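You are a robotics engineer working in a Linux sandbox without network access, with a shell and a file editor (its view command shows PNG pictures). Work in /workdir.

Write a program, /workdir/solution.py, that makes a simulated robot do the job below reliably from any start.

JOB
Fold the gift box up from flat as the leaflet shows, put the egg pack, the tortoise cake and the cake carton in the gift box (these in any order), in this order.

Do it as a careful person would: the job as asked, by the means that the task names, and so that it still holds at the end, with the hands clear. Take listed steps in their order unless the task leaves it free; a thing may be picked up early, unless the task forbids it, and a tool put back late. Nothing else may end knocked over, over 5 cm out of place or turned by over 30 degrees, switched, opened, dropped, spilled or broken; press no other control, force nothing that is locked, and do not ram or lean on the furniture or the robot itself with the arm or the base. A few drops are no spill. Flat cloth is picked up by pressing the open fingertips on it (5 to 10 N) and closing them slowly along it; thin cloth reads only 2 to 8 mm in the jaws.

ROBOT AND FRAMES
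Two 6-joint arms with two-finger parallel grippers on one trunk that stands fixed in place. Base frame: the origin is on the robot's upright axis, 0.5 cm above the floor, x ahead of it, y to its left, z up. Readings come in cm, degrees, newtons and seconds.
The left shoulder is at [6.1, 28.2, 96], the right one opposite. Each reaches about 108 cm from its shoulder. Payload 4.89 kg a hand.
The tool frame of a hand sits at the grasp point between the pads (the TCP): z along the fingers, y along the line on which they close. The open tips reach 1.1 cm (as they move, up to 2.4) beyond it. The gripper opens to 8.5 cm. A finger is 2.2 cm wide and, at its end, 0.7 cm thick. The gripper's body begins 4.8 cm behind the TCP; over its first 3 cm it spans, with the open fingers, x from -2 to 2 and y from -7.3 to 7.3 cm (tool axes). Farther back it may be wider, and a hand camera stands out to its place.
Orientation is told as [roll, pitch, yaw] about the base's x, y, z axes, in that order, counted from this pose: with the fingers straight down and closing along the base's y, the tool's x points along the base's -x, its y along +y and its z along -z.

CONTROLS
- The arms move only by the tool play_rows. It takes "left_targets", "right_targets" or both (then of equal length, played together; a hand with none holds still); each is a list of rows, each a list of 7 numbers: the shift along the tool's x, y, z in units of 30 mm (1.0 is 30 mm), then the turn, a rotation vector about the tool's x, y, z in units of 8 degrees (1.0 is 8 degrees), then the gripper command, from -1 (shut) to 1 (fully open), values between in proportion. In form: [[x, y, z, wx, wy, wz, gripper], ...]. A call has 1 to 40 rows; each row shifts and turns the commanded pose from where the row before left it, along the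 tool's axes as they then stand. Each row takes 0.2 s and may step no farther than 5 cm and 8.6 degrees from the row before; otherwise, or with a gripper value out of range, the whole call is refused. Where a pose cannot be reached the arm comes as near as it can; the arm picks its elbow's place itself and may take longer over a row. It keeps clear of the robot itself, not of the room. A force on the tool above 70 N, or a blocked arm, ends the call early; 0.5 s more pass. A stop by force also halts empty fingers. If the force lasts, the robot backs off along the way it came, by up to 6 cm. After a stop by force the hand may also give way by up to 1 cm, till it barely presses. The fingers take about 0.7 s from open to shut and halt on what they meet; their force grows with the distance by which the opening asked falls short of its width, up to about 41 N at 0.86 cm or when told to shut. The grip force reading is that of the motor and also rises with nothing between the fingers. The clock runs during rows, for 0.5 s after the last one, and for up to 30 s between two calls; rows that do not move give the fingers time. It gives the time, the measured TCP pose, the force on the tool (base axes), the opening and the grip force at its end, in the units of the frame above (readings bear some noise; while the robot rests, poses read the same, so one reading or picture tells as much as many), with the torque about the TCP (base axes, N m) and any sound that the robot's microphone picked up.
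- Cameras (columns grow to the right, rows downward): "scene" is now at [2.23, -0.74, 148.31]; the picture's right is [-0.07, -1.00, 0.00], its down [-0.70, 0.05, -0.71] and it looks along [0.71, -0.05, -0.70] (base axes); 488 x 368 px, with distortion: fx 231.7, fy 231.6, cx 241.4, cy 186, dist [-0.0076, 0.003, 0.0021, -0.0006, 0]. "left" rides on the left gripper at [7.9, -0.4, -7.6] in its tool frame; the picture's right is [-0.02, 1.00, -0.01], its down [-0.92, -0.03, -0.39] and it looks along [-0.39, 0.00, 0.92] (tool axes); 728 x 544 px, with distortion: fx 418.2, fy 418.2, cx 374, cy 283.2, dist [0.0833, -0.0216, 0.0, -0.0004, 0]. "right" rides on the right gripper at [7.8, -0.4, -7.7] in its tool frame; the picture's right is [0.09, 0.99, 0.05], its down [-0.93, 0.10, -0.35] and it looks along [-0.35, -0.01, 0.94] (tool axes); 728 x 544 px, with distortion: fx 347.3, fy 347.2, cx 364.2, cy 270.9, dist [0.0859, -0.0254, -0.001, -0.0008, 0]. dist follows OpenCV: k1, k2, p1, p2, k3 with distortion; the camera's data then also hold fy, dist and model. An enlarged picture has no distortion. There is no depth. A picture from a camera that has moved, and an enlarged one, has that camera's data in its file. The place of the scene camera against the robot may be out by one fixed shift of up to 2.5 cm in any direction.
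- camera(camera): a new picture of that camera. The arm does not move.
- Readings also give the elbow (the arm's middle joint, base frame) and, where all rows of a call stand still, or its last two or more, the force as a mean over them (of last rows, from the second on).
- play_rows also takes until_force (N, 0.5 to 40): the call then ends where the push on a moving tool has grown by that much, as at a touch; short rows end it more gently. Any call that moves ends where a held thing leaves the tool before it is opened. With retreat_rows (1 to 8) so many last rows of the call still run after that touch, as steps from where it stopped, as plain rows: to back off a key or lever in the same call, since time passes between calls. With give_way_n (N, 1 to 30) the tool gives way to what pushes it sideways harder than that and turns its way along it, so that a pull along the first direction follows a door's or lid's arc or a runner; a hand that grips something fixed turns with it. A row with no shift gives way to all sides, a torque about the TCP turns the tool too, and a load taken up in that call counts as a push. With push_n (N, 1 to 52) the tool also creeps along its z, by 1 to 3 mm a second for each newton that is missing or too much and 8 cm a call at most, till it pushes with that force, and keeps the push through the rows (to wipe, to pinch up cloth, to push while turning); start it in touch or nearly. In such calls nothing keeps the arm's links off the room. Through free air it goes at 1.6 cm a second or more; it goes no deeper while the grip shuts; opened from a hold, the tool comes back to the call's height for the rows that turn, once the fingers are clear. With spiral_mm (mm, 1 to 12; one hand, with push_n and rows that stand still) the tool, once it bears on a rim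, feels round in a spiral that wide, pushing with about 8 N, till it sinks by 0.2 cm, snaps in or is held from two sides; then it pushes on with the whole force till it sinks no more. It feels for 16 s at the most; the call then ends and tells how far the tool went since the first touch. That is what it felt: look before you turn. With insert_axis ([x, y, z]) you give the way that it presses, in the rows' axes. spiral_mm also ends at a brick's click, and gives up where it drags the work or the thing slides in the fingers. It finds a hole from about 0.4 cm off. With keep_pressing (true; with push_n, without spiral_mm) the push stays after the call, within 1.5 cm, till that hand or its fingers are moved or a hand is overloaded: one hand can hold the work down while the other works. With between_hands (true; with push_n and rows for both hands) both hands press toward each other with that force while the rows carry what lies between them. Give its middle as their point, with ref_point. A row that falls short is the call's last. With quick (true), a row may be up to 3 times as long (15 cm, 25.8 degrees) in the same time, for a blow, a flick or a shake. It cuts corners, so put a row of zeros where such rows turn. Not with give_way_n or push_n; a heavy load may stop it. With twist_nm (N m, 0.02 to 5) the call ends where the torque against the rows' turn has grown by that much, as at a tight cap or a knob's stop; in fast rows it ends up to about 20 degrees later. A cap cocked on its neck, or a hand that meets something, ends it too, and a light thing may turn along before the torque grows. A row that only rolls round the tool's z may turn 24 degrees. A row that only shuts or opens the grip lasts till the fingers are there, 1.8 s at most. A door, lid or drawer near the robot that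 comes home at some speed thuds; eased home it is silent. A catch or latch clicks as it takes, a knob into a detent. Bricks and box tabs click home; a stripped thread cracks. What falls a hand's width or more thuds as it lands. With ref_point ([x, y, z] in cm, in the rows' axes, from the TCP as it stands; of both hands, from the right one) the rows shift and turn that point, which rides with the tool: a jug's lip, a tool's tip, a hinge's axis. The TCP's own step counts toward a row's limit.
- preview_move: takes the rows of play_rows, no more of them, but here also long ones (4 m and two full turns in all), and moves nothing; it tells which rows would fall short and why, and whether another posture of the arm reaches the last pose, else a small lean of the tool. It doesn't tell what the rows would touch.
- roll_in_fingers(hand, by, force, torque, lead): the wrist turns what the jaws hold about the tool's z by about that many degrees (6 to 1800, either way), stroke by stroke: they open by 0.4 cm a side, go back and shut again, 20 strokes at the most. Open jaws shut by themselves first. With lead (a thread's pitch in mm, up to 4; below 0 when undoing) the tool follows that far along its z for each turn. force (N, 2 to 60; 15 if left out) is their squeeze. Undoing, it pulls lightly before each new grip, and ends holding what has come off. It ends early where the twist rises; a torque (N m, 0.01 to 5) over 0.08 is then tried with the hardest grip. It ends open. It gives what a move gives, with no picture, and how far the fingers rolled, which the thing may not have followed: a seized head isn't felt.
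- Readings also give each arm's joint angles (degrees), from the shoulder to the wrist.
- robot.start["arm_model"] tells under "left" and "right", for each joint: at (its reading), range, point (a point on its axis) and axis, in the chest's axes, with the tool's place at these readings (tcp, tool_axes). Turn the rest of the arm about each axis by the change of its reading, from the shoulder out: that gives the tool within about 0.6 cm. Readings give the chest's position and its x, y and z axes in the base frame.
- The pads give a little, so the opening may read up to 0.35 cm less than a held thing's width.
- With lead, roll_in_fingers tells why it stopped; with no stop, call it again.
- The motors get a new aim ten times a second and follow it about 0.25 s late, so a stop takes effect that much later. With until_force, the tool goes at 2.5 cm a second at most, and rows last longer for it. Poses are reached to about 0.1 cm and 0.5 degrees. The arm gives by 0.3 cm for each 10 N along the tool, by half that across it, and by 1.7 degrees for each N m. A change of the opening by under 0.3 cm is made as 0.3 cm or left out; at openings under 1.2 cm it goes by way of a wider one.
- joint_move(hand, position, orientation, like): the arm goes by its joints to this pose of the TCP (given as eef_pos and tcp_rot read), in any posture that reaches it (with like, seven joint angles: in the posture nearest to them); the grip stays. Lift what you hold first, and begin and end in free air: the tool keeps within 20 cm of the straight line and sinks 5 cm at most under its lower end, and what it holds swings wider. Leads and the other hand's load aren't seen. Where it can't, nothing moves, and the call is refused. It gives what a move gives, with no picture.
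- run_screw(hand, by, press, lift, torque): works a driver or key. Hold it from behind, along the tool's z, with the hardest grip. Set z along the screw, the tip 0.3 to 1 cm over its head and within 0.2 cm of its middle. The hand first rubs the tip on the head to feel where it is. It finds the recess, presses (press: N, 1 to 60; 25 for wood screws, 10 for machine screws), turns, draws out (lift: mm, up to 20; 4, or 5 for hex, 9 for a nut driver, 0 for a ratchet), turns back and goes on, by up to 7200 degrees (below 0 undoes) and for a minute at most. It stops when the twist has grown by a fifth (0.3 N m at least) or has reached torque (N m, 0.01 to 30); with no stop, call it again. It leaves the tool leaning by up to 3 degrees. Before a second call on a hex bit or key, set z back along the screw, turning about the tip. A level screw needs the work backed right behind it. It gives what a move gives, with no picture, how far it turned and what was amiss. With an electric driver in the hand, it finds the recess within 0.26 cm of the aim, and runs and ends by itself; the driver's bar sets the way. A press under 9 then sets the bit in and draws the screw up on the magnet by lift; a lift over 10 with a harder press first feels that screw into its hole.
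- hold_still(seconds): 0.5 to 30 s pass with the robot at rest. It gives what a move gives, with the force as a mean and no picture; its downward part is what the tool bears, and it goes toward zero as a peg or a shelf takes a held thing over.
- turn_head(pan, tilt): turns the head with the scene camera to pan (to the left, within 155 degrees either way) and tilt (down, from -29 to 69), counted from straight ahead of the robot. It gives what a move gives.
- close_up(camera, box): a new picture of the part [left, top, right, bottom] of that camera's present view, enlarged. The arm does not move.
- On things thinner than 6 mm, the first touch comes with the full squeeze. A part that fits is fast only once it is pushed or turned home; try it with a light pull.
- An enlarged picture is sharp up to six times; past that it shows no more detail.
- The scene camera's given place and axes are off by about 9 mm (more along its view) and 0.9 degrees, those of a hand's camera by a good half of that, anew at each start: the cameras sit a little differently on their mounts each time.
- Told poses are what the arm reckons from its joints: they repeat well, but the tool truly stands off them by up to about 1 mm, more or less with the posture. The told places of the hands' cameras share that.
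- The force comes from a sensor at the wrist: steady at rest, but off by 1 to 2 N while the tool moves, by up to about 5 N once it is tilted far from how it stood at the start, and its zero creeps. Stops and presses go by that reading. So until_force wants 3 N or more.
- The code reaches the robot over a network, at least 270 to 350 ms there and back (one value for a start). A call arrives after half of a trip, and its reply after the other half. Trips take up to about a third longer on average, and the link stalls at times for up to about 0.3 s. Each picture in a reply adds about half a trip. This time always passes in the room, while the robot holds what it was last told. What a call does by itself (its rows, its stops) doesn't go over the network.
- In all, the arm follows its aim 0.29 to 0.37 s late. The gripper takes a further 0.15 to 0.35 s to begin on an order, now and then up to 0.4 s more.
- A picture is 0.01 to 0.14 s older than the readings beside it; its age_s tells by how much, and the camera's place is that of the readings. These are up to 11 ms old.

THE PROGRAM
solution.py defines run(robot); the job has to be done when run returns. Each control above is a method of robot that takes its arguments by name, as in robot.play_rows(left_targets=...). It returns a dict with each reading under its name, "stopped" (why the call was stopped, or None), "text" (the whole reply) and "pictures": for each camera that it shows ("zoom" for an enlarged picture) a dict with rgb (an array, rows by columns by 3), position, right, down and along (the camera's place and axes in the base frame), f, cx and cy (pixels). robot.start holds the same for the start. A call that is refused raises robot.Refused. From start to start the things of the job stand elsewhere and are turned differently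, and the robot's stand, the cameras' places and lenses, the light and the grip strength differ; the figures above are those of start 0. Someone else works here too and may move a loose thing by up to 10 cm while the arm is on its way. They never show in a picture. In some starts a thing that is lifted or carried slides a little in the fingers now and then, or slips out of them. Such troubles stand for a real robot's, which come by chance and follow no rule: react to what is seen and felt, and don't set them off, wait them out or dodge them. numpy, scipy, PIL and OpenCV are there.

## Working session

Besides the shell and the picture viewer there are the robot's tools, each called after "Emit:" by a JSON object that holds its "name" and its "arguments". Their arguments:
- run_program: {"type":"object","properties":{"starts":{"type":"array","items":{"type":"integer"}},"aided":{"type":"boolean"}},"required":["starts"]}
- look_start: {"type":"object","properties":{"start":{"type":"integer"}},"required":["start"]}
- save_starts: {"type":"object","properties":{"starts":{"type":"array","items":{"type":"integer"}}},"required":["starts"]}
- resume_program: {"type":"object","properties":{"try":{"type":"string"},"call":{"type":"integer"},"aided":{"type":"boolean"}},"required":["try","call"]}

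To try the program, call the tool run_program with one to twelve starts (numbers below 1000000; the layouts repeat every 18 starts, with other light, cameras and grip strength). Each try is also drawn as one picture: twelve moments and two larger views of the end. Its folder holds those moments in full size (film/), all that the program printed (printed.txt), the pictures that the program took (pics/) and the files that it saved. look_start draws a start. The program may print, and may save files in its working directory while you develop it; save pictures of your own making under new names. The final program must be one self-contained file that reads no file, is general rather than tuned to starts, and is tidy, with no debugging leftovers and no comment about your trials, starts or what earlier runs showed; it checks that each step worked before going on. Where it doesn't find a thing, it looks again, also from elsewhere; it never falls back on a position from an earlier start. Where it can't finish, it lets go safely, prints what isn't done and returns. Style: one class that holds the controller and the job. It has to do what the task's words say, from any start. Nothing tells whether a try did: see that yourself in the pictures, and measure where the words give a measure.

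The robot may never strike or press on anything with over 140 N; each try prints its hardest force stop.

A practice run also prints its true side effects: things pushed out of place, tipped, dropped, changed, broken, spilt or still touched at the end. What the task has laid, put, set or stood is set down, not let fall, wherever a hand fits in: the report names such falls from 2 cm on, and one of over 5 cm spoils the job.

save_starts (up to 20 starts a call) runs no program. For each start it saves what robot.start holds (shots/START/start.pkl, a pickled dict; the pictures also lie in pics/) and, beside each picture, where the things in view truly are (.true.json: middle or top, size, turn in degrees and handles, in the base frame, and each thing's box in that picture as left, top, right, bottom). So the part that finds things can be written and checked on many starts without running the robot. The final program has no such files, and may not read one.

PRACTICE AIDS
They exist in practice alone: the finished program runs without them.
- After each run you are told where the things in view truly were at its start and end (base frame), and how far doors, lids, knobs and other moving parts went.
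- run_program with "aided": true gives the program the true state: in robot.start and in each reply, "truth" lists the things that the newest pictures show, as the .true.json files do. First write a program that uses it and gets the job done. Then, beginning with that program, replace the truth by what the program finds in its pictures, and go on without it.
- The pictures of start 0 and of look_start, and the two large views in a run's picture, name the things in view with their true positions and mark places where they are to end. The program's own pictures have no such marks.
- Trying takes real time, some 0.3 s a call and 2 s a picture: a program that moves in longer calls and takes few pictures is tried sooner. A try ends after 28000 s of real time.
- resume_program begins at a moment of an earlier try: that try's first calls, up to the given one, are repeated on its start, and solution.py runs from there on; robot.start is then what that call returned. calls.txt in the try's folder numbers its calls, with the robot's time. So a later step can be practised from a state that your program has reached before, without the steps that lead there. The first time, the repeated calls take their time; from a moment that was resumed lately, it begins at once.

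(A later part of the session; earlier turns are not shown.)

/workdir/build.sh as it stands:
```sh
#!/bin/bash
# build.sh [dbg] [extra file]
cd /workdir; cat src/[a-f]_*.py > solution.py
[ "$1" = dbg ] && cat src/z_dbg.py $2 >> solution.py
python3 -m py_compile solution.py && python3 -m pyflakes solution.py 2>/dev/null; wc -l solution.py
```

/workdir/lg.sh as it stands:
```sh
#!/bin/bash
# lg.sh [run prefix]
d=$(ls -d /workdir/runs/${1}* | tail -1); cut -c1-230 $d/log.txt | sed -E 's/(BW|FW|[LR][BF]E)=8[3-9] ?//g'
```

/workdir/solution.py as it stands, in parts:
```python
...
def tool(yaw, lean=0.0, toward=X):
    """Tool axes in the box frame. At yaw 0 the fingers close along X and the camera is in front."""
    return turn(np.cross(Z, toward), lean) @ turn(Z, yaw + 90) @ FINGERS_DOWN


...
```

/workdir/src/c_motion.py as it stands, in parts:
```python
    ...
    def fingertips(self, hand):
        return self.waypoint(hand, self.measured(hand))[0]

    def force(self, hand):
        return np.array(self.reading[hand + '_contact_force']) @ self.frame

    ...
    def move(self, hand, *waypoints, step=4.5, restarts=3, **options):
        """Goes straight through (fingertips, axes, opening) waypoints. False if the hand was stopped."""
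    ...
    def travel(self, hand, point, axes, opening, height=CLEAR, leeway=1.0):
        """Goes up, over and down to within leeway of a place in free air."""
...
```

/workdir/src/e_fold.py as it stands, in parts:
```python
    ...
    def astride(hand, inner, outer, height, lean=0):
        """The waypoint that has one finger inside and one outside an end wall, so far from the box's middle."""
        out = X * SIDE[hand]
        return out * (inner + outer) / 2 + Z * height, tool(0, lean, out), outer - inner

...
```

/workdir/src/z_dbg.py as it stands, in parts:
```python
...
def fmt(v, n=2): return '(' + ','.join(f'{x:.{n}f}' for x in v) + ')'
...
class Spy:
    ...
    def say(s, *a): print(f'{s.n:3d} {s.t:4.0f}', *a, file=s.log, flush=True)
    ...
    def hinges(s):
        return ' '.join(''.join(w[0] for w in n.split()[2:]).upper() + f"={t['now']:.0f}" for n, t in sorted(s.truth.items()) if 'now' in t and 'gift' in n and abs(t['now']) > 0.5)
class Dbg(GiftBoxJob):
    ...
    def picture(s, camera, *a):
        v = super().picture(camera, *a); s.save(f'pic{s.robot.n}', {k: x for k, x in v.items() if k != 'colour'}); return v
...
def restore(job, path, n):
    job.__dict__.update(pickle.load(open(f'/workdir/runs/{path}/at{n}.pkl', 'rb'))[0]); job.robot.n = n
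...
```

Emit:
{"name": "resume_program", "arguments": {"try": "034_start14", "call": 138, "aided": true}}

```text
start 14: the program crashed; ended at 506 s after 81 calls; force stops 0; side effects: month box is still touched; picture: runs/042_start14/film.png
truly, at the start (base frame, cm): gift box middle [45.5, -13.2, 73.2], turned -87.0 degrees; egg pack middle [51.8, 21.6, 76.2], turned 121.0 degrees; gift box inside top [45.9, -13.2, 73.3], turned -87.0 degrees; tortoise cake middle [42.9, 22.1, 74.9], turned -36.0 degrees; cake carton middle [34.1, 20.7, 75.3], turned 17.0 degrees; gift box back wall middle [54.4, -12.7, 73.2], turned to 0.0 degrees (shut 90.0, open 0.0); gift box right back ear middle [54.9, -24.9, 73.2], turned to 0.0 degrees (shut 90.0, open 0.0); gift box right outer wall middle [46.1, -25.4, 73.2], turned to 0.0 degrees (shut 90.0, open 0.0); gift box right wall top middle [46.3, -28.2, 73.2], turned to 0.0 degrees (shut 90.0, open 0.0); gift box right inner wall middle [46.4, -31.0, 73.2], turned to 0.0 degrees (shut 90.0, open 0.0); gift box left back ear middle [53.6, -0.6, 73.2], turned to 0.0 degrees (shut 90.0, open 0.0); gift box front wall middle [36.5, -13.7, 73.2], turned to 0.0 degrees (shut 90.0, open 0.0); gift box leaflet middle [79.0, -7.7, 86.4], turned -83.0 degrees; gift box right front ear middle [37.3, -25.8, 73.2], turned to 0.0 degrees (shut 90.0, open 0.0); gift box left outer wall middle [44.8, -1.0, 73.2], turned to 0.0 degrees (shut 90.0, open 0.0); gift box left wall top middle [44.7, 1.8, 73.2], turned to 0.0 degrees (shut 90.0, open 0.0)
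truly, at the end (base frame, cm): gift box middle [45.9, -14.4, 73.2], turned -87.0 degrees; egg pack middle [51.8, 21.6, 76.2], turned 121.0 degrees; gift box inside top [46.3, -14.4, 73.3], turned -87.0 degrees; tortoise cake middle [42.9, 22.1, 74.9], turned -36.0 degrees; cake carton middle [34.1, 20.7, 75.3], turned 17.0 degrees; gift box right inner wall middle [46.4, -23.5, 75.9], turned to 90.0 degrees (shut 90.0, open 0.0); gift box right outer wall middle [46.4, -24.0, 75.9], turned to 89.5 degrees (shut 90.0, open 0.0); gift box back wall middle [52.3, -14.1, 75.8], turned to 88.8 degrees (shut 90.0, open 0.0); gift box right wall top middle [46.4, -23.8, 78.4], turned to 89.2 degrees (shut 90.0, open 0.0); gift box front wall middle [39.5, -14.7, 75.8], turned to 88.7 degrees (shut 90.0, open 0.0); gift box right back ear middle [50.0, -23.6, 75.8], turned to 89.6 degrees (shut 90.0, open 0.0); gift box right front ear middle [42.8, -23.9, 75.8], turned to 89.5 degrees (shut 90.0, open 0.0); gift box left inner wall middle [45.4, -3.9, 79.0], turned to 47.5 degrees (shut 90.0, open 0.0); gift box left front ear middle [41.8, -5.1, 75.8], turned to 86.7 degrees (shut 90.0, open 0.0); gift box left wall top middle [45.3, -1.6, 77.5], turned to 52.1 degrees (shut 90.0, open 0.0); gift box left outer wall middle [45.3, -3.2, 75.3], turned to 51.1 degrees (shut 90.0, open 0.0)
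truly, parts that move: gift box back wall turns from 90 (shut) to 0 (open) degrees: 0 at the start, 0 to 88.8 on the way, 88.8 at the end; gift box right back ear turns from 90 (shut) to 0 (open) degrees: 0 at the start, 0 to 94.4 on the way, 89.6 at the end; gift box right outer wall turns from 90 (shut) to 0 (open) degrees: 0 at the start, 0 to 90.8 on the way, 89.5 at the end; gift box right wall top turns from 90 (shut) to 0 (open) degrees: 0 at the start, 0 to 101.6 on the way, 89.2 at the end; gift box right inner wall turns from 90 (shut) to 0 (open) degrees: 0 at the start, 0 to 107.5 on the way, 90 at the end; gift box left back ear turns from 90 (shut) to 0 (open) degrees: 0 at the start, 0 to 100.9 on the way, 86.7 at the end; gift box front wall turns from 90 (shut) to 0 (open) degrees: 0 at the start, 0 to 88.7 on the way, 88.7 at the end; gift box right front ear turns from 90 (shut) to 0 (open) degrees: 0 at the start, 0 to 93.3 on the way, 89.5 at the end
Traceback (most recent call last):
  File "solution.py", line 1070, in run
    j.lock_end("left"); j.to_do.remove("gift box"); VERBOSE.clear(); j.pack_sweets(); j.let_go()
    ~~~~~~~~~~^^^^^^^^
  File "solution.py", line 1053, in g
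    r = f(s, *a, **k)
  File "solution.py", line 788, in lock_end
    raise RuntimeError(f'the tabs of the {hand} end do not lock')
RuntimeError: the tabs of the left end do not lock
```

```bash
cd /workdir && ./lg.sh 042 | sed -E 's/[LR][BF]E=9[01] //g; s/LIW=[56] LOW=(3[6789]|4[01]) LWT=[5-8] //; s/RIW=(89|9[01]) ROW=(89|90) RWT=(8[89]|90)$/Rok/; s/  +/ /g; s/ err=/ /; s/ -> None//' | cut -c1-125 | awk '$1>178' | grep -vE 'search|locate@|fit gift|pin@|squeeze_end@|mv \(3|mv \(-9\.[0-4],-?0\..,[123]' | head -50
```

```text
190 420 mv (-10.4,-0.0,5.8) w 5.81 0.0 F (-0,0,0) LIW=33 LOW=68 LWT=66 Rok
191 424 mv (-7.6,0.0,5.1) w 3.43 1.1 F (-0,-2,5) LFE=96 LIW=48 LOW=71 LWT=66 Rok
191 424 roll_in@188 left -> False | LFE=96 LIW=48 LOW=71 LWT=66 Rok
195 436 mv (-10.4,0.0,5.6) w 5.72 0.1 F (-0,0,1) LIW=35 LOW=71 LWT=67 Rok
196 439 mv (-7.7,-0.0,4.8) w 4.64 0.2 F (0,-1,1) LIW=60 LOW=67 LWT=55 Rok
196 439 roll_in@193 left -> False | LIW=60 LOW=67 LWT=55 Rok
200 450 mv (-10.5,0.1,5.8) w 5.72 0.1 F (-0,0,0) LIW=50 LOW=60 LWT=58 Rok
201 454 mv (-7.7,0.1,5.0) w 3.4 1.3 F (-1,-1,4) LBE=92 LIW=62 LOW=71 LWT=53 Rok
201 454 roll_in@198 left -> False | LBE=92 LIW=62 LOW=71 LWT=53 Rok
205 465 mv (-10.4,0.0,5.7) w 5.72 0.1 F (-0,1,0) LIW=50 LOW=62 LWT=58 Rok
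206 469 mv (-7.7,0.0,5.0) w 3.4 0.5 F (0,-2,4) LFE=94 LIW=63 LOW=71 LWT=52 Rok
206 469 roll_in@203 left -> False | LFE=94 LIW=63 LOW=71 LWT=52 Rok
211 481 mv (-10.4,-0.0,5.8) w 5.81 0.2 F (0,0,0) LIW=50 LOW=61 LWT=58 Rok
212 485 mv (-7.7,0.0,5.1) w 3.43 3.9 F (-0,0,5) LBE=101 LIW=76 LOW=71 LWT=41 Rok
212 485 roll_in@208 left -> False | LBE=101 LIW=76 LOW=71 LWT=41 Rok
217 497 mv (-10.5,-0.1,5.8) w 5.72 0.0 F (0,0,1) LIW=49 LOW=61 LWT=57 Rok
218 501 mv (-7.7,-0.0,5.0) w 3.48 0.1 F (-2,0,4) LFE=98 LIW=68 LOW=72 LWT=48 Rok
218 501 roll_in@215 left -> False | LFE=98 LIW=68 LOW=72 LWT=48 Rok
```

```bash
cd /workdir && grep -n "def astride" -A4 solution.py; python3 -c "
from ov import *
print(tool(0,22,-X).round(2))"; ls runs/042_start14/film runs/041_start14/film | tr '\n' ' '; sed -n '189,192p' runs/042_start14/calls.txt
```

```text
769:    def astride(hand, inner, outer, height, lean=0):
770-        """The waypoint that has one finger inside and one outside an end wall, so far from the box's middle."""
771-        out = X * SIDE[hand]
772-        return out * (inner + outer) / 2 + Z * height, tool(0, lean, out), outer - inner
773-
[[-0.   -0.93  0.37]
 [-1.    0.    0.  ]
 [-0.   -0.37 -0.93]]
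runs/041_start14/film: 00_309s.png 01_327s.png 02_346s.png 03_346s.png 04_367s.png 05_388s.png 06_409s.png 07_431s.png 08_454s.png 09_454s.png 10_478s.png 11_498s.png  runs/042_start14/film: 00_309s.png 01_327s.png 02_345s.png 03_345s.png 04_366s.png 05_386s.png 06_409s.png 07_433s.png 08_458s.png 09_458s.png 10_485s.png 11_506s.png 189 420.4 s play_rows
190 424.4 s play_rows
191 428.2 s play_rows
192 428.5 s camera
```

```bash
cd /workdir && cat > dev/r21.py <<'E'
def run(robot):
    j = Dbg(Spy(robot)); restore(j, '042_start14', 188); hand = 'left'
    j.travel(hand, *j.astride(hand, 15.5, 21.3, 5.8))
    for st in [(12, 17.8, 5.8), (10, 15.8, 5.8), (8.7, 14.5, 5.8), (7.5, 13.3, 5.8), (7.4, 13.2, 5.25, 11), (7.3, 13.1, 4.7, 22), (6.9, 12, 4.8, 22), (6.5, 11, 4.9, 22), (6, 10, 4.95, 22)]:
        j.move(hand, j.astride(hand, *st), step=0.5)
        for c in ('left', 'right'): j.picture(c)
        j.robot.say(st, fmt(j.fingertips(hand), 1), j.reading['left_grip_width'], fmt(j.force(hand), 1), j.robot.hinges())
E
./build.sh dbg dev/r21.py; sed -n '185,188p' runs/042_start14/calls.txt; ls runs/042_start14/at18*; grep -n ' 18[5-9] ' -m5 runs/042_start14/log.txt | cut -c1-80; awk '$1>=185 && $1<=189' runs/042_start14/log.txt | cut -c1-80
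```

```text
1069 solution.py
185 412.2 s play_rows
186 413.7 s play_rows
187 414.0 s camera
188 418.1 s play_rows
runs/042_start14/at181.pkl
runs/042_start14/at188.pkl
185  410        mv (3.8,-0.0,0.6) w 0.0 32.6 F (-0,-1,-1) BW=87 FW=87 LBE=86 LFE
186  412        mv (3.8,-0.0,0.5) w 0.0 32.9 F (-1,-4,14) BW=87 FW=87 LBE=86 LFE
188  414      fit gift box left err=(-1.92,0.03,0.05) yaw+0.1 q=0.65 front=87.30
188  414 pin@181 right -> None | BW=87 FW=87 LBE=86 LFE=85 LIW=32 LOW=51 LWT=57 
```

```bash
cd /workdir && ls && wc -l src/*.py && cat build.sh ed.py lg.sh
```

```text
__pycache__
build.sh
col.py
col2.py
dev
ds.py
e1.py
e2.py
e3.py
e4.py
ed.py
grid.py
kin.py
lg.sh
mk.sh
ov.py
pics
runs
shots
solution.py
src
src_034
start0
summ.py
summ2.py
t1.py
t2.py
t3.py
t4.py
tv.py
v1.py
v2.py
v3.py
v4.py
  131 src/a_head.py
   95 src/b_init.py
  118 src/c_motion.py
  131 src/d_vision.py
  344 src/e_fold.py
  181 src/f_pack.py
   62 src/z_dbg.py
 1062 total
#!/bin/bash
# build.sh [dbg] [extra file]
cd /workdir; cat src/[a-f]_*.py > solution.py
[ "$1" = dbg ] && cat src/z_dbg.py $2 >> solution.py
python3 -m py_compile solution.py && python3 -m pyflakes solution.py 2>/dev/null; wc -l solution.py
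class Ed:
    def __init__(s,p): s.p='/workdir/src/'+p; s.s=open(s.p).read()
    def __call__(s,a,b):
        assert s.s.count(a)==1,(a,s.s.count(a)); s.s=s.s.replace(a,b); open(s.p,'w').write(s.s)
A,B,C,D,F,P,Zd=[Ed(n+'.py') for n in ('a_head','b_init','c_motion','d_vision','e_fold','f_pack','z_dbg')]
#!/bin/bash
# lg.sh [run prefix]
d=$(ls -d /workdir/runs/${1}* | tail -1); cut -c1-230 $d/log.txt | sed -E 's/(BW|FW|[LR][BF]E)=8[3-9] ?//g'
```

```bash
cd /workdir && cat src/a_head.py src/b_init.py src/c_motion.py
```

```text
"""Folds the gift box up from its flat blank and packs the three sweets into it.

Lengths are in cm and angles in degrees. The box frame has its origin on the table under the
middle of the box, X to the right along its long walls, Y away from the robot and Z up.
"""
import re

import cv2
import numpy as np
from scipy.ndimage import gaussian_filter1d
from scipy.optimize import least_squares
from scipy.spatial.transform import Rotation

X, Y, Z = np.eye(3)
FINGERS_DOWN = np.diag([-1.0, 1.0, -1.0])
SIDE = {'left': -1, 'right': 1, 'front': -1, 'back': 1}
OTHER = {'left': 'right', 'right': 'left'}
HANDS = ('left', 'right')
WALLS = ('front', 'back')

CARD = 0.18        # thickness of the blank
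WALL_Y = 6.36      # crease of a long wall
WALL = 5.17        # height of a long wall
EAR_X = 9.35       # crease of an ear
END_X = 9.59       # crease of an outer end wall
OUTER, RIDGE, INNER = 5.2, 0.46, 5.1   # the three strips of an end flap
FLAP = OUTER + RIDGE + INNER
RIDGE_X = END_X - RIDGE / 2
ROOM_X = 9.04      # inner face of a finished end wall
TRAY_FLOOR = 0.45

OPEN = 8.5
FINGER = 1.1       # half the width of a finger
CLEAR = 12         # height at which the fingertips pass over everything
CARRY = 7.3        # height at which a sweet passes over the walls and the other sweets
WRIST_TO_TIPS, WRIST_ASIDE, WRIST_LINK = 26.6, 13.3, 10.0
ARM_SPAN = (17, 80.5)                  # usable distance from shoulder to wrist

CREASE_SECONDS = 6                     # a fold that is held springs back less
FIRM, LIGHT = 33, 15                   # newtons with which the box is held down
ARM_GIVE = 0.05                        # how far the arm's aim sinks for each newton of a push
PLANAR = {'x': 3, 'y': 3, 'yaw': 8}    # leeway of a thing's pose in a fit

# Nominal width, the turn after which it looks the same, how far the jaws first close past its width,
# the least grip force, and how low the fingertips go to take the sweet and to leave it in the box.
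SWEETS = {
    'cake carton': {'width': 5.0, 'symmetry': 360, 'squeeze': 0.5, 'force': 5, 'take': 1.7, 'leave': 1.35},
    'egg pack': {'width': 5.05, 'symmetry': 180, 'squeeze': 0.5, 'force': 5, 'take': 1.6, 'leave': 1.25},
    'tortoise cake': {'width': 5.2, 'symmetry': 1, 'squeeze': 0.45, 'force': 1.4, 'take': -0.15, 'leave': 0.35},
}


def turn(axis, degrees):
    return Rotation.from_rotvec(axis * np.radians(degrees)).as_matrix()


def ray(first, second, degrees):
    """The direction that lies so many degrees from first toward second."""
    return first * np.cos(np.radians(degrees)) + second * np.sin(np.radians(degrees))


def tool(yaw, lean=0.0, toward=X):
    """Tool axes in the box frame. At yaw 0 the fingers close along X and the camera is in front."""
    return turn(np.cross(Z, toward), lean) @ turn(Z, yaw + 90) @ FINGERS_DOWN


def overhang(opening):
    """How far the fingertips reach beyond the TCP."""
    return np.sqrt(5.715 ** 2 - (opening / 2 - 0.55) ** 2) - 3.28


def box_shape(pose, eye):
    """The panels of the box at the crease angles in pose, each by its face that is toward the eye."""
    def panel(origin, u, v, outline):
        normal = u[[1, 2, 0]] * v[[2, 0, 1]] - u[[2, 0, 1]] * v[[1, 2, 0]]
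        face = origin + normal * np.sign((eye - origin) @ normal) * CARD / 2
        return face + np.array(outline) @ np.array([u, v])

    def strip(length, near, far):
        return [(-near, 0), (near, 0), (far, length), (-far, length)]

    middle = Z * CARD / 2
    ear = [(0, 0.2), (5.5, 0.25), (5.95, 0.7), (5.95, 3.55), (3.5, 4.82), (0, 5.08)]
    parts = [panel(middle - Y * WALL_Y, X, Y, strip(2 * WALL_Y, END_X, END_X))]
    for wall in WALLS:
        out = Y * SIDE[wall]
        crease, up, inward = middle + out * WALL_Y, ray(out, Z, pose[wall]), ray(out, Z, pose[wall] + 90)
        parts.append(panel(crease, X, up, strip(WALL, EAR_X, EAR_X)))
        for end in HANDS:
            along = X * SIDE[end]
            parts.append(panel(crease + along * EAR_X, ray(along, inward, pose[end, wall]), up, ear))
    for end in HANDS:
        crease, angle = middle + X * SIDE[end] * END_X, 0
        for name, length, near, far in (('outer', OUTER, 6.47, 6.47), ('ridge', RIDGE, 6.1, 6.1),
                                        ('inner', INNER, 6.1, 5.85)):
            angle += pose[end, name]
            up = ray(X * SIDE[end], Z, angle)
            parts.append(panel(crease, Y, up, strip(length, near, far)))
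            crease = crease + up * length
    return parts


def turned_body(x, profile):
    """Points on an upright body of revolution, given as (radius, height) pairs."""
    around = np.radians(np.arange(0, 360, 15))
    return np.array([(x + r * np.cos(a), r * np.sin(a), z) for r, z in profile for a in around])


EGG = [(2.13 * np.cos(a), 3.0 + 2.5 * np.sin(a)) for a in np.radians(np.arange(-15, 90, 14))]
EGGS = [turned_body(-2.3, EGG), turned_body(2.3, EGG)]
CAKE = [turned_body(0, [(2.5, 0.3), (2.6, 0.9), (2.45, 1.6), (2.1, 2.2), (1.6, 2.55)])]
LID = np.array([(-3.5, 2.2, 3.7), (3.5, 2.2, 3.7), (-3.5, -2.2, 3.7), (3.5, -2.2, 3.7)])
LID_WORDS = {'BUTTER': (56, 139, 383, 200), 'CAKE': (411, 139, 644, 200),     # left, top, right, bottom in 0.1 mm
             'baked': (132, 295, 281, 335), 'today': (295, 295, 436, 346),
             '60': (464, 295, 521, 335), 'g': (536, 303, 568, 346)}

# The convex parts of each thing that the cameras look for.
SHAPES = {
    'gift box': box_shape,
    'cake carton': lambda pose, eye: [LID],
    'egg pack': lambda pose, eye: EGGS,
    'tortoise cake': lambda pose, eye: CAKE,
}


def draw(outlines, size):
    mask = np.zeros(size, np.float32)
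    for outline in outlines:
        corners = np.round(np.clip(outline, -4000, 4000) * 8).astype(np.int32)
        cv2.fillConvexPoly(mask, cv2.convexHull(corners), 1, shift=3)
    return mask


def outline_directions(image, weak):
    """Edge strength and direction as a doubled-angle vector, saturating above a weak contrast."""
    image = np.atleast_3d(cv2.GaussianBlur(image, (0, 0), 0.8))
    gy, gx = np.gradient(image, axis=(0, 1))
    total = (gx * gx + gy * gy).sum(-1) + weak ** 2
    return np.dstack([(gx * gx - gy * gy).sum(-1) / total, (2 * gx * gy).sum(-1) / total])


def redness(log_rgb):
    return np.clip((log_rgb[..., 0] - log_rgb[..., 1] - 0.52) / 0.26, 0, 1)


def red_matcher(plan, seen):
    """A function that scores each place in a plan view for a red thing with the given outlines."""
    features = np.dstack([outline_directions(plan, 0.06), redness(plan)]) * seen[..., None]

    def scores(outlines, size):
        mask = draw(outlines, size)
        edges, ring = outline_directions(mask, 0.3), cv2.dilate(mask, np.ones((9, 9))) - mask
        template = [edges / np.linalg.norm(edges, axis=-1).sum(), mask / mask.sum() - 0.7 * ring / ring.sum()]
        return cv2.matchTemplate(features, np.dstack(template), cv2.TM_CCORR)
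    return scores


def print_matcher(plan, seen):
    """The same for the words on the carton's lid, whose outline hardly shows against the tray."""
    ink = np.minimum(cv2.morphologyEx(plan[..., 1], cv2.MORPH_BLACKHAT, np.ones((7, 7))), 0.6)
    ink = cv2.GaussianBlur(ink * seen, (0, 0), 0.7)
    words = np.zeros((440, 700), np.float32)
    for word, (left, top, right, bottom) in LID_WORDS.items():
        written = cv2.putText(np.zeros((120, 500), np.uint8), word, (10, 80), cv2.FONT_HERSHEY_SIMPLEX, 3, 255, 11)
        x, y, width, height = cv2.boundingRect(written)
        words[top:bottom, left:right] = cv2.resize(written[y:y + height, x:x + width], (right - left, bottom - top))
    words = cv2.GaussianBlur(words, (0, 0), 8)

    def scores(outlines, size):
        onto_lid = cv2.getAffineTransform(np.float32([(0, 0), (700, 0), (0, 440)]), np.float32(outlines[0][:3]))
        lid, template = draw(outlines, size), cv2.warpAffine(words, onto_lid, size)
        template -= lid * template.sum() / lid.sum()
        agreement, total, squares = (cv2.matchTemplate(image, weights, cv2.TM_CCORR) for image, weights in (
            (ink, template / np.linalg.norm(template)), (ink, lid), (ink * ink, lid)))
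        return agreement / np.sqrt(squares - total ** 2 / lid.sum() + 0.5)
    return scores


def tell_apart(log_rgb, thing, ground):
    """From -1 to 1, whether each pixel is more like those marked as ground or as the thing."""
    features = np.dstack([log_rgb, np.ones(thing.shape)])
    samples = [features[marked] / np.sqrt(marked.sum() + 1) for marked in (thing, ground)]
    weights = np.linalg.lstsq(np.vstack(samples), np.r_[samples[0][:, 3], -samples[1][:, 3]], rcond=None)[0]
    return np.clip(2 * features @ weights, -1, 1)


def place_of(pose):
    return np.array([pose['x'], pose['y'], pose['z']])


class GiftBoxJob:
    """The controller and the job. A step that cannot be done raises RuntimeError."""

    def __init__(self, robot):
        self.robot = robot
        self.reading = robot.start
        self.mounts = {(camera, i): 0.0 for camera in ('scene',) + HANDS for i in range(6)}
        self.box = {'x': 0.0, 'y': 0.0, 'z': 0.0, 'yaw': -90.0, 'scale': 1.0, 'front': 0.0, 'back': 0.0}
        self.box.update({(end, part): 0.0 for end in HANDS for part in WALLS + ('outer', 'ridge', 'inner')})
        self.sweets = {}
        self.aim = {hand: self.measured(hand) for hand in HANDS}
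        self.opening = {hand: min(self.reading[hand + '_grip_width'], OPEN) for hand in HANDS}
        self.home = None
        self.pressing = None
        self.carrying = None
        self.clicks = 0
        self.to_do = ['gift box'] + list(SWEETS)

    def run(self):
        try:
            self.find_blank()
            self.calibrate()
            self.fold_box()
            self.pack_sweets()
        except (RuntimeError, self.robot.Refused) as trouble:
            print(f'Stopped: {trouble}')
        self.let_go()
        for name in self.to_do:
            print('Not done:', 'folding the gift box' if name == 'gift box' else f'putting the {name} in the box')

    def let_go(self):
        """Puts back whatever is still held and takes both hands clear."""
        if self.carrying:
            self.put_back(*self.carrying)
        for hand in HANDS:
            self.rise(hand, 24)

    # ------------------------------------------------------------------ moving

    @property
    def frame(self):
        return turn(Z, self.box['yaw'])

    def to_base(self, point):
        return place_of(self.box) + self.frame @ point

    def to_box(self, point):
        return (point - place_of(self.box)) @ self.frame

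    def measured(self, hand):
        turned = Rotation.from_euler('xyz', self.reading[hand + '_tcp_rot'], degrees=True)
        return np.array(self.reading[hand + '_eef_pos'], float), turned.as_matrix() @ FINGERS_DOWN

    def waypoint(self, hand, pose=None):
        """The hand's aim, or another TCP pose, as (fingertips, axes, opening) in the box frame."""
        tcp, axes = pose or self.aim[hand]
        opening = self.opening[hand]
        return self.to_box(tcp + axes[:, 2] * overhang(opening)), self.frame.T @ axes, opening

    def fingertips(self, hand):
        return self.waypoint(hand, self.measured(hand))[0]

    def force(self, hand):
        return np.array(self.reading[hand + '_contact_force']) @ self.frame

    def listen(self, reply):
        self.clicks += str(reply.get('heard')).count('click')
        return reply

    def spare_reach(self, hand, poses, shift=0):
        """The reach that is left at the worst of the poses; below 0 where one is too far or too near."""
        base = np.add(self.reading['chest position'], [6, -42 * SIDE[hand], 0])
        spare = []
        for point, axes in poses:
            fingers = self.frame @ axes[:, 2]
            wrist = self.to_base(point + shift) - fingers * WRIST_TO_TIPS - base
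            out = np.sqrt(max(wrist[:2] @ wrist[:2] - WRIST_ASIDE ** 2, 0))
            bearing = np.arctan2(wrist[1], wrist[0]) - SIDE[hand] * np.arctan2(WRIST_ASIDE, out)
            link = np.array([-fingers[2], fingers @ ray(X, Y, np.degrees(bearing))])
            span = np.linalg.norm([out, wrist[2]] - WRIST_LINK * link / np.linalg.norm(link))
            spare += [ARM_SPAN[1] - span, span - ARM_SPAN[0]]
        return min(spare)

    def move(self, hand, *waypoints, step=4.5, restarts=3, **options):
        """Goes straight through (fingertips, axes, opening) waypoints. False if the hand was stopped."""
        rows, aims = [], []
        (tcp, axes), opening = self.aim[hand], self.opening[hand]
        for index, (point, box_axes, new_opening) in enumerate(waypoints):
            new_axes, new_opening = self.frame @ box_axes, np.clip(new_opening, 0, OPEN)
            shift = self.to_base(point) - new_axes[:, 2] * overhang(new_opening) - tcp
            spin = Rotation.from_matrix(axes.T @ new_axes).as_rotvec()
            count = int(max(np.linalg.norm(shift) / step, np.degrees(np.linalg.norm(spin)) / 8.4) * 0.999) + 1
            for opening in np.linspace(opening, new_opening, count + 1)[1:]:
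                rows.append([*shift @ axes / count / 3, *np.degrees(spin) / count / 8, 2 * opening / OPEN - 1])
                tcp, axes = tcp + shift / count, axes @ Rotation.from_rotvec(spin / count).as_matrix()
                aims.append(((tcp, axes), opening, index))
        for first in range(0, len(rows), 40):
            targets = np.array(rows[first:first + 40]).tolist()
            self.reading = self.listen(self.robot.play_rows(**{hand + '_targets': targets}, **options))
            stopped = self.reading['stopped'] or ''
            played = min([len(targets), *map(int, re.findall(r'in row (\d+)', stopped))])
            self.aim[hand], self.opening[hand], index = aims[first + played - 1]
            if stopped or 'out of reach' in self.reading['text']:
                self.aim[hand] = self.measured(hand)
            if stopped:
                holder = OTHER[hand] in (self.pressing or ()) and f'({OTHER[hand]} hand)' in stopped
                holder = holder and 'other arm' not in stopped
                if holder and restarts:
                    self.press(*self.pressing)
                harmless = holder or 'left the tool' in stopped and not self.carrying
                return harmless and restarts > 0 and self.move(
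                    hand, *waypoints[index:], step=step, restarts=restarts - 1, **options)
        return True

    def press(self, hand, newtons):
        """Presses straight down from a touch, and keeps on until the hand moves."""
        here = self.waypoint(hand)
        self.move(hand, *[here] * 5, restarts=0, push_n=newtons, keep_pressing=True, insert_axis=(-Z @ here[1]).tolist())
        tcp, axes = self.measured(hand)
        self.aim[hand], self.pressing = (tcp - Z * ARM_GIVE * self.force(hand)[2], axes), (hand, newtons)

    def travel(self, hand, point, axes, opening, height=CLEAR, leeway=1.0):
        """Goes up, over and down to within leeway of a place in free air."""
        if self.pressing and self.pressing[0] == hand:
            self.pressing = None
        here, old_axes, old_opening = self.waypoint(hand)
        top = max(here[2], point[2], height)
        goal = (point, axes, opening)
        path = [(here + Z * (top - here[2]), old_axes, old_opening), (point + Z * (top - point[2]), axes, opening), goal]
        for _ in range(3):
            if not self.move(hand, *path):
                raise RuntimeError(f'the {hand} arm was held up: {self.reading["stopped"]}')
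            reached, reached_axes, _ = self.waypoint(hand, self.measured(hand))
            if np.linalg.norm(reached - point) < 0.2 and abs(reached_axes - axes).max() < 0.02:
                return
            self.aim[hand], path = self.measured(hand), [goal]
        if np.linalg.norm(reached - point) > leeway:
            raise RuntimeError(f'the {hand} hand cannot reach its work')

    def rise(self, hand, height):
        point, axes, opening = self.waypoint(hand)
        self.move(hand, (point + Z * max(height - point[2], 0), axes, opening), step=2.5)

    def touch(self, hand, point, newtons=4):
        """Goes slowly toward the point; True if the hand met something on the way."""
        _, axes, opening = self.waypoint(hand)
        return not self.move(hand, (point, axes, opening), step=0.3, until_force=newtons)

    def set_opening(self, hand, opening):
        point, axes, _ = self.waypoint(hand)
        self.move(hand, *[(point, axes, opening)] * 4)

    def wait(self, seconds):
        self.reading = self.listen(self.robot.hold_still(seconds=seconds))
```

```bash
cd /workdir && cat src/d_vision.py
```

```text
    # ------------------------------------------------------------------ seeing

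    def picture(self, camera):
        shot = self.listen(self.robot.camera(camera=camera))['pictures'][camera]
        smooth = cv2.GaussianBlur(np.asarray(shot['rgb'], np.float32), (0, 0), 0.8)
        return dict(shot, camera=camera, colour=np.log(smooth + 8), position=np.array(shot['position']),
                    axes=np.array([shot['right'], shot['down'], shot['along']]))

    def project(self, view, points, mounts=None):
        """Pixels of base-frame points, allowing for how the camera sits on its mount."""
        error = [(mounts or self.mounts)[view['camera'], i] for i in range(6)]
        local = (points - view['position']) @ view['axes'].T - error[:3]
        local = local @ Rotation.from_rotvec(np.radians(error[3:])).as_matrix()
        depth = np.maximum(local[..., 2], 0.5)
        x, y = local[..., 0] / depth, local[..., 1] / depth
        k1, k2, p1, p2, k3 = view['dist'] if view.get('dist') is not None else [0] * 5
        r2 = np.minimum(x * x + y * y, 3)
        radial = 1 + r2 * (k1 + r2 * (k2 + r2 * k3)) + 2 * (p1 * y + p2 * x)
        return np.stack([view['cx'] + view['f'] * (x * radial + p2 * r2),
                         view['cy'] + (view.get('fy') or view['f']) * (y * radial + p1 * r2)], -1)

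    @staticmethod
    def sample(image, pixels):
        return cv2.remap(image, pixels.astype(np.float32), None, cv2.INTER_LINEAR, borderMode=cv2.BORDER_REPLICATE)

    @staticmethod
    def in_view(view, pixels, margin=0):
        size = np.array(view['colour'].shape[1::-1])
        return ((pixels > margin) & (pixels < size - 1 - margin)).all(-1)

    @staticmethod
    def parts(name, pose, eye):
        """The convex parts of a thing at a pose, in the base frame."""
        frame, place = turn(Z, pose['yaw']), place_of(pose)
        size = np.array([pose['scale'], pose['scale'], 1])
        return [part * size @ frame.T + place for part in SHAPES[name](pose, (eye - place) @ frame)]

    def silhouette(self, name, pose, view):
        outlines = [self.project(view, part) for part in self.parts(name, pose, view['position'])]
        return draw(outlines, view['colour'].shape[:2])

    def search(self, name, pose, view, span, rises=(0,), turns=range(-90, 90, 5), scales=(1,), avoid=()):
        """The pose within span of the given one at which the thing's plan best matches the picture."""
        per_cm = {'gift box': 2, 'cake carton': 12}.get(name, 6)
        plans = {(yaw, scale): self.parts(name, {**pose, 'x': 0, 'y': 0, 'z': 0, 'yaw': yaw, 'scale': scale}, Z * 100)
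                 for yaw in np.add(pose['yaw'], turns) for scale in scales}
        points = np.vstack([part for parts in plans.values() for part in parts])
        half = int(np.linalg.norm(points[:, :2], axis=1).max() * per_cm + 6)
        steps = np.arange(-span * per_cm - half, span * per_cm + half + 1) / per_cm
        grid = np.dstack(np.meshgrid(pose['x'] + steps, pose['y'] + steps))
        places = grid[half:-half, half:-half]
        barred = sum(np.linalg.norm(places - place[:2], axis=-1) < radius for place, radius in avoid)
        best, found = -np.inf, pose
        for z in np.add(pose['z'], rises):
            pixels = self.project(view, np.dstack([grid, np.full(grid.shape[:2], z + points[:, 2].mean())]))
            matcher = print_matcher if name == 'cake carton' else red_matcher
            match = matcher(self.sample(view['colour'], pixels), self.in_view(view, pixels))
            for (yaw, scale), parts in plans.items():
                scores = match([part[:, :2] * per_cm + half for part in parts], (2 * half + 1,) * 2) - 3 * barred
                if scores.max() > best:
                    x, y = places.reshape(-1, 2)[scores.argmax()]
                    best, found = scores.max(), {**pose, 'x': x, 'y': y, 'z': z, 'yaw': yaw, 'scale': scale}
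        return found, best

    def match_outline(self, name, pose, view, reach):
        """For points along the expected outline, the edges that the picture shows within reach of them."""
        parts = self.parts(name, pose, view['position'])
        pixels = self.project(view, np.vstack(parts))
        spots, first = [], 0
        for part in parts:
            corners = pixels[first:first + len(part)].astype(np.float32)
            hull = cv2.convexHull(corners, returnPoints=False).ravel() + first
            for a, b in zip(hull, np.roll(hull, -1)):
                count = min(int(np.linalg.norm(pixels[b] - pixels[a]) / 7 + 0.7), 100)
                spots += [(a, b, (i + 0.5) / count) for i in range(count)]
            first += len(part)
        a, b, share = np.reshape(spots or [(0, 1, 0.5)], (-1, 3)).T
        a, b, share = a.astype(int), b.astype(int), share[:, None]
        along = pixels[b] - pixels[a]
        points = pixels[a] + along * share
        along /= np.linalg.norm(along, axis=1, keepdims=True) + 1e-9
        normals = along[:, ::-1] * [1, -1]
        wide = int(reach * view['f'] / np.linalg.norm(place_of(pose) - view['position'])) + 3
        offsets = np.arange(-wide, wide + 1)
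        lines = points[:, None] + normals[:, None] * offsets[:, None]
        beside = points[:, None] + normals[:, None] * np.array([[2.5], [6], [10]])
        outer = (self.sample(self.silhouette(name, pose, view), beside).max(1) < 0.1) & self.in_view(view, points, 4)
        colours = np.mean([self.sample(view['colour'], lines + along[:, None] * i) for i in (-2, 0, 2)], 0)
        thing, ground = np.outer(outer, offsets < -wide / 3), np.outer(outer, offsets > wide / 3)
        inside = np.clip((colours[..., 0] - colours[..., 1] - 0.35) / 0.6, 0, 1)
        if name in SWEETS and inside[thing].sum() - inside[ground].sum() < 0.45 * thing.sum():
            inside = tell_apart(colours, thing, ground) / 2
        drop = -gaussian_filter1d(inside, 1.2, axis=1, order=1, mode='nearest')
        peak = (drop * np.exp(-0.5 * (offsets / wide) ** 2))[:, 1:-1].argmax(1) + 1
        before, top, after = (drop[np.arange(len(drop)), peak + i] for i in (-1, 0, 1))
        shift = offsets[peak] + np.clip((after - before) / np.maximum(4 * top - 2 * before - 2 * after, 1e-6), -1, 1)
        seen = outer & (top > 0.05)
        return {'a': a[seen], 'b': b[seen], 'share': share[seen], 'normals': normals[seen],
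                'edges': (points + normals * shift[:, None])[seen], 'expected': outer.sum()}

    def fit(self, name, pose, views, free, reaches):
        """Fits the outline of a thing to the pictures. free maps what may change to its leeway.

        Gives the pose, which includes the camera mounts, and the share of the outline that the
        worst of the pictures bears out.
        """
        start = {**pose, **self.mounts}
        change = np.zeros(len(free))

        def changed(by):
            return {**start, **{key: start[key] + leeway * step for (key, leeway), step in zip(free.items(), by)}}

        def misses(by):
            state, result = changed(by), []
            for view, match in zip(views, matches):
                corners = np.vstack(self.parts(name, state, view['position']))
                points = corners[match['a']] * (1 - match['share']) + corners[match['b']] * match['share']
                result.append(((self.project(view, points, state) - match['edges']) * match['normals']).sum(1))
            return result

        for reach in reaches:
            known, self.mounts = self.mounts, changed(change)
            matches = [self.match_outline(name, changed(change), view, reach) for view in views]
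            self.mounts = known
            for _ in range(2):
                weights = 0.4 / np.hypot(1, np.concatenate(misses(change)) / (0.5 + 3 * reach))
                change = least_squares(lambda by: np.r_[np.concatenate(misses(by)) * weights, by],
                                       change, method='lm', xtol=1e-3, ftol=1e-3).x
        support = [(abs(miss) < 2).sum() / max(match['expected'], 12) for miss, match in zip(misses(change), matches)]
        return changed(change), min(support)
```

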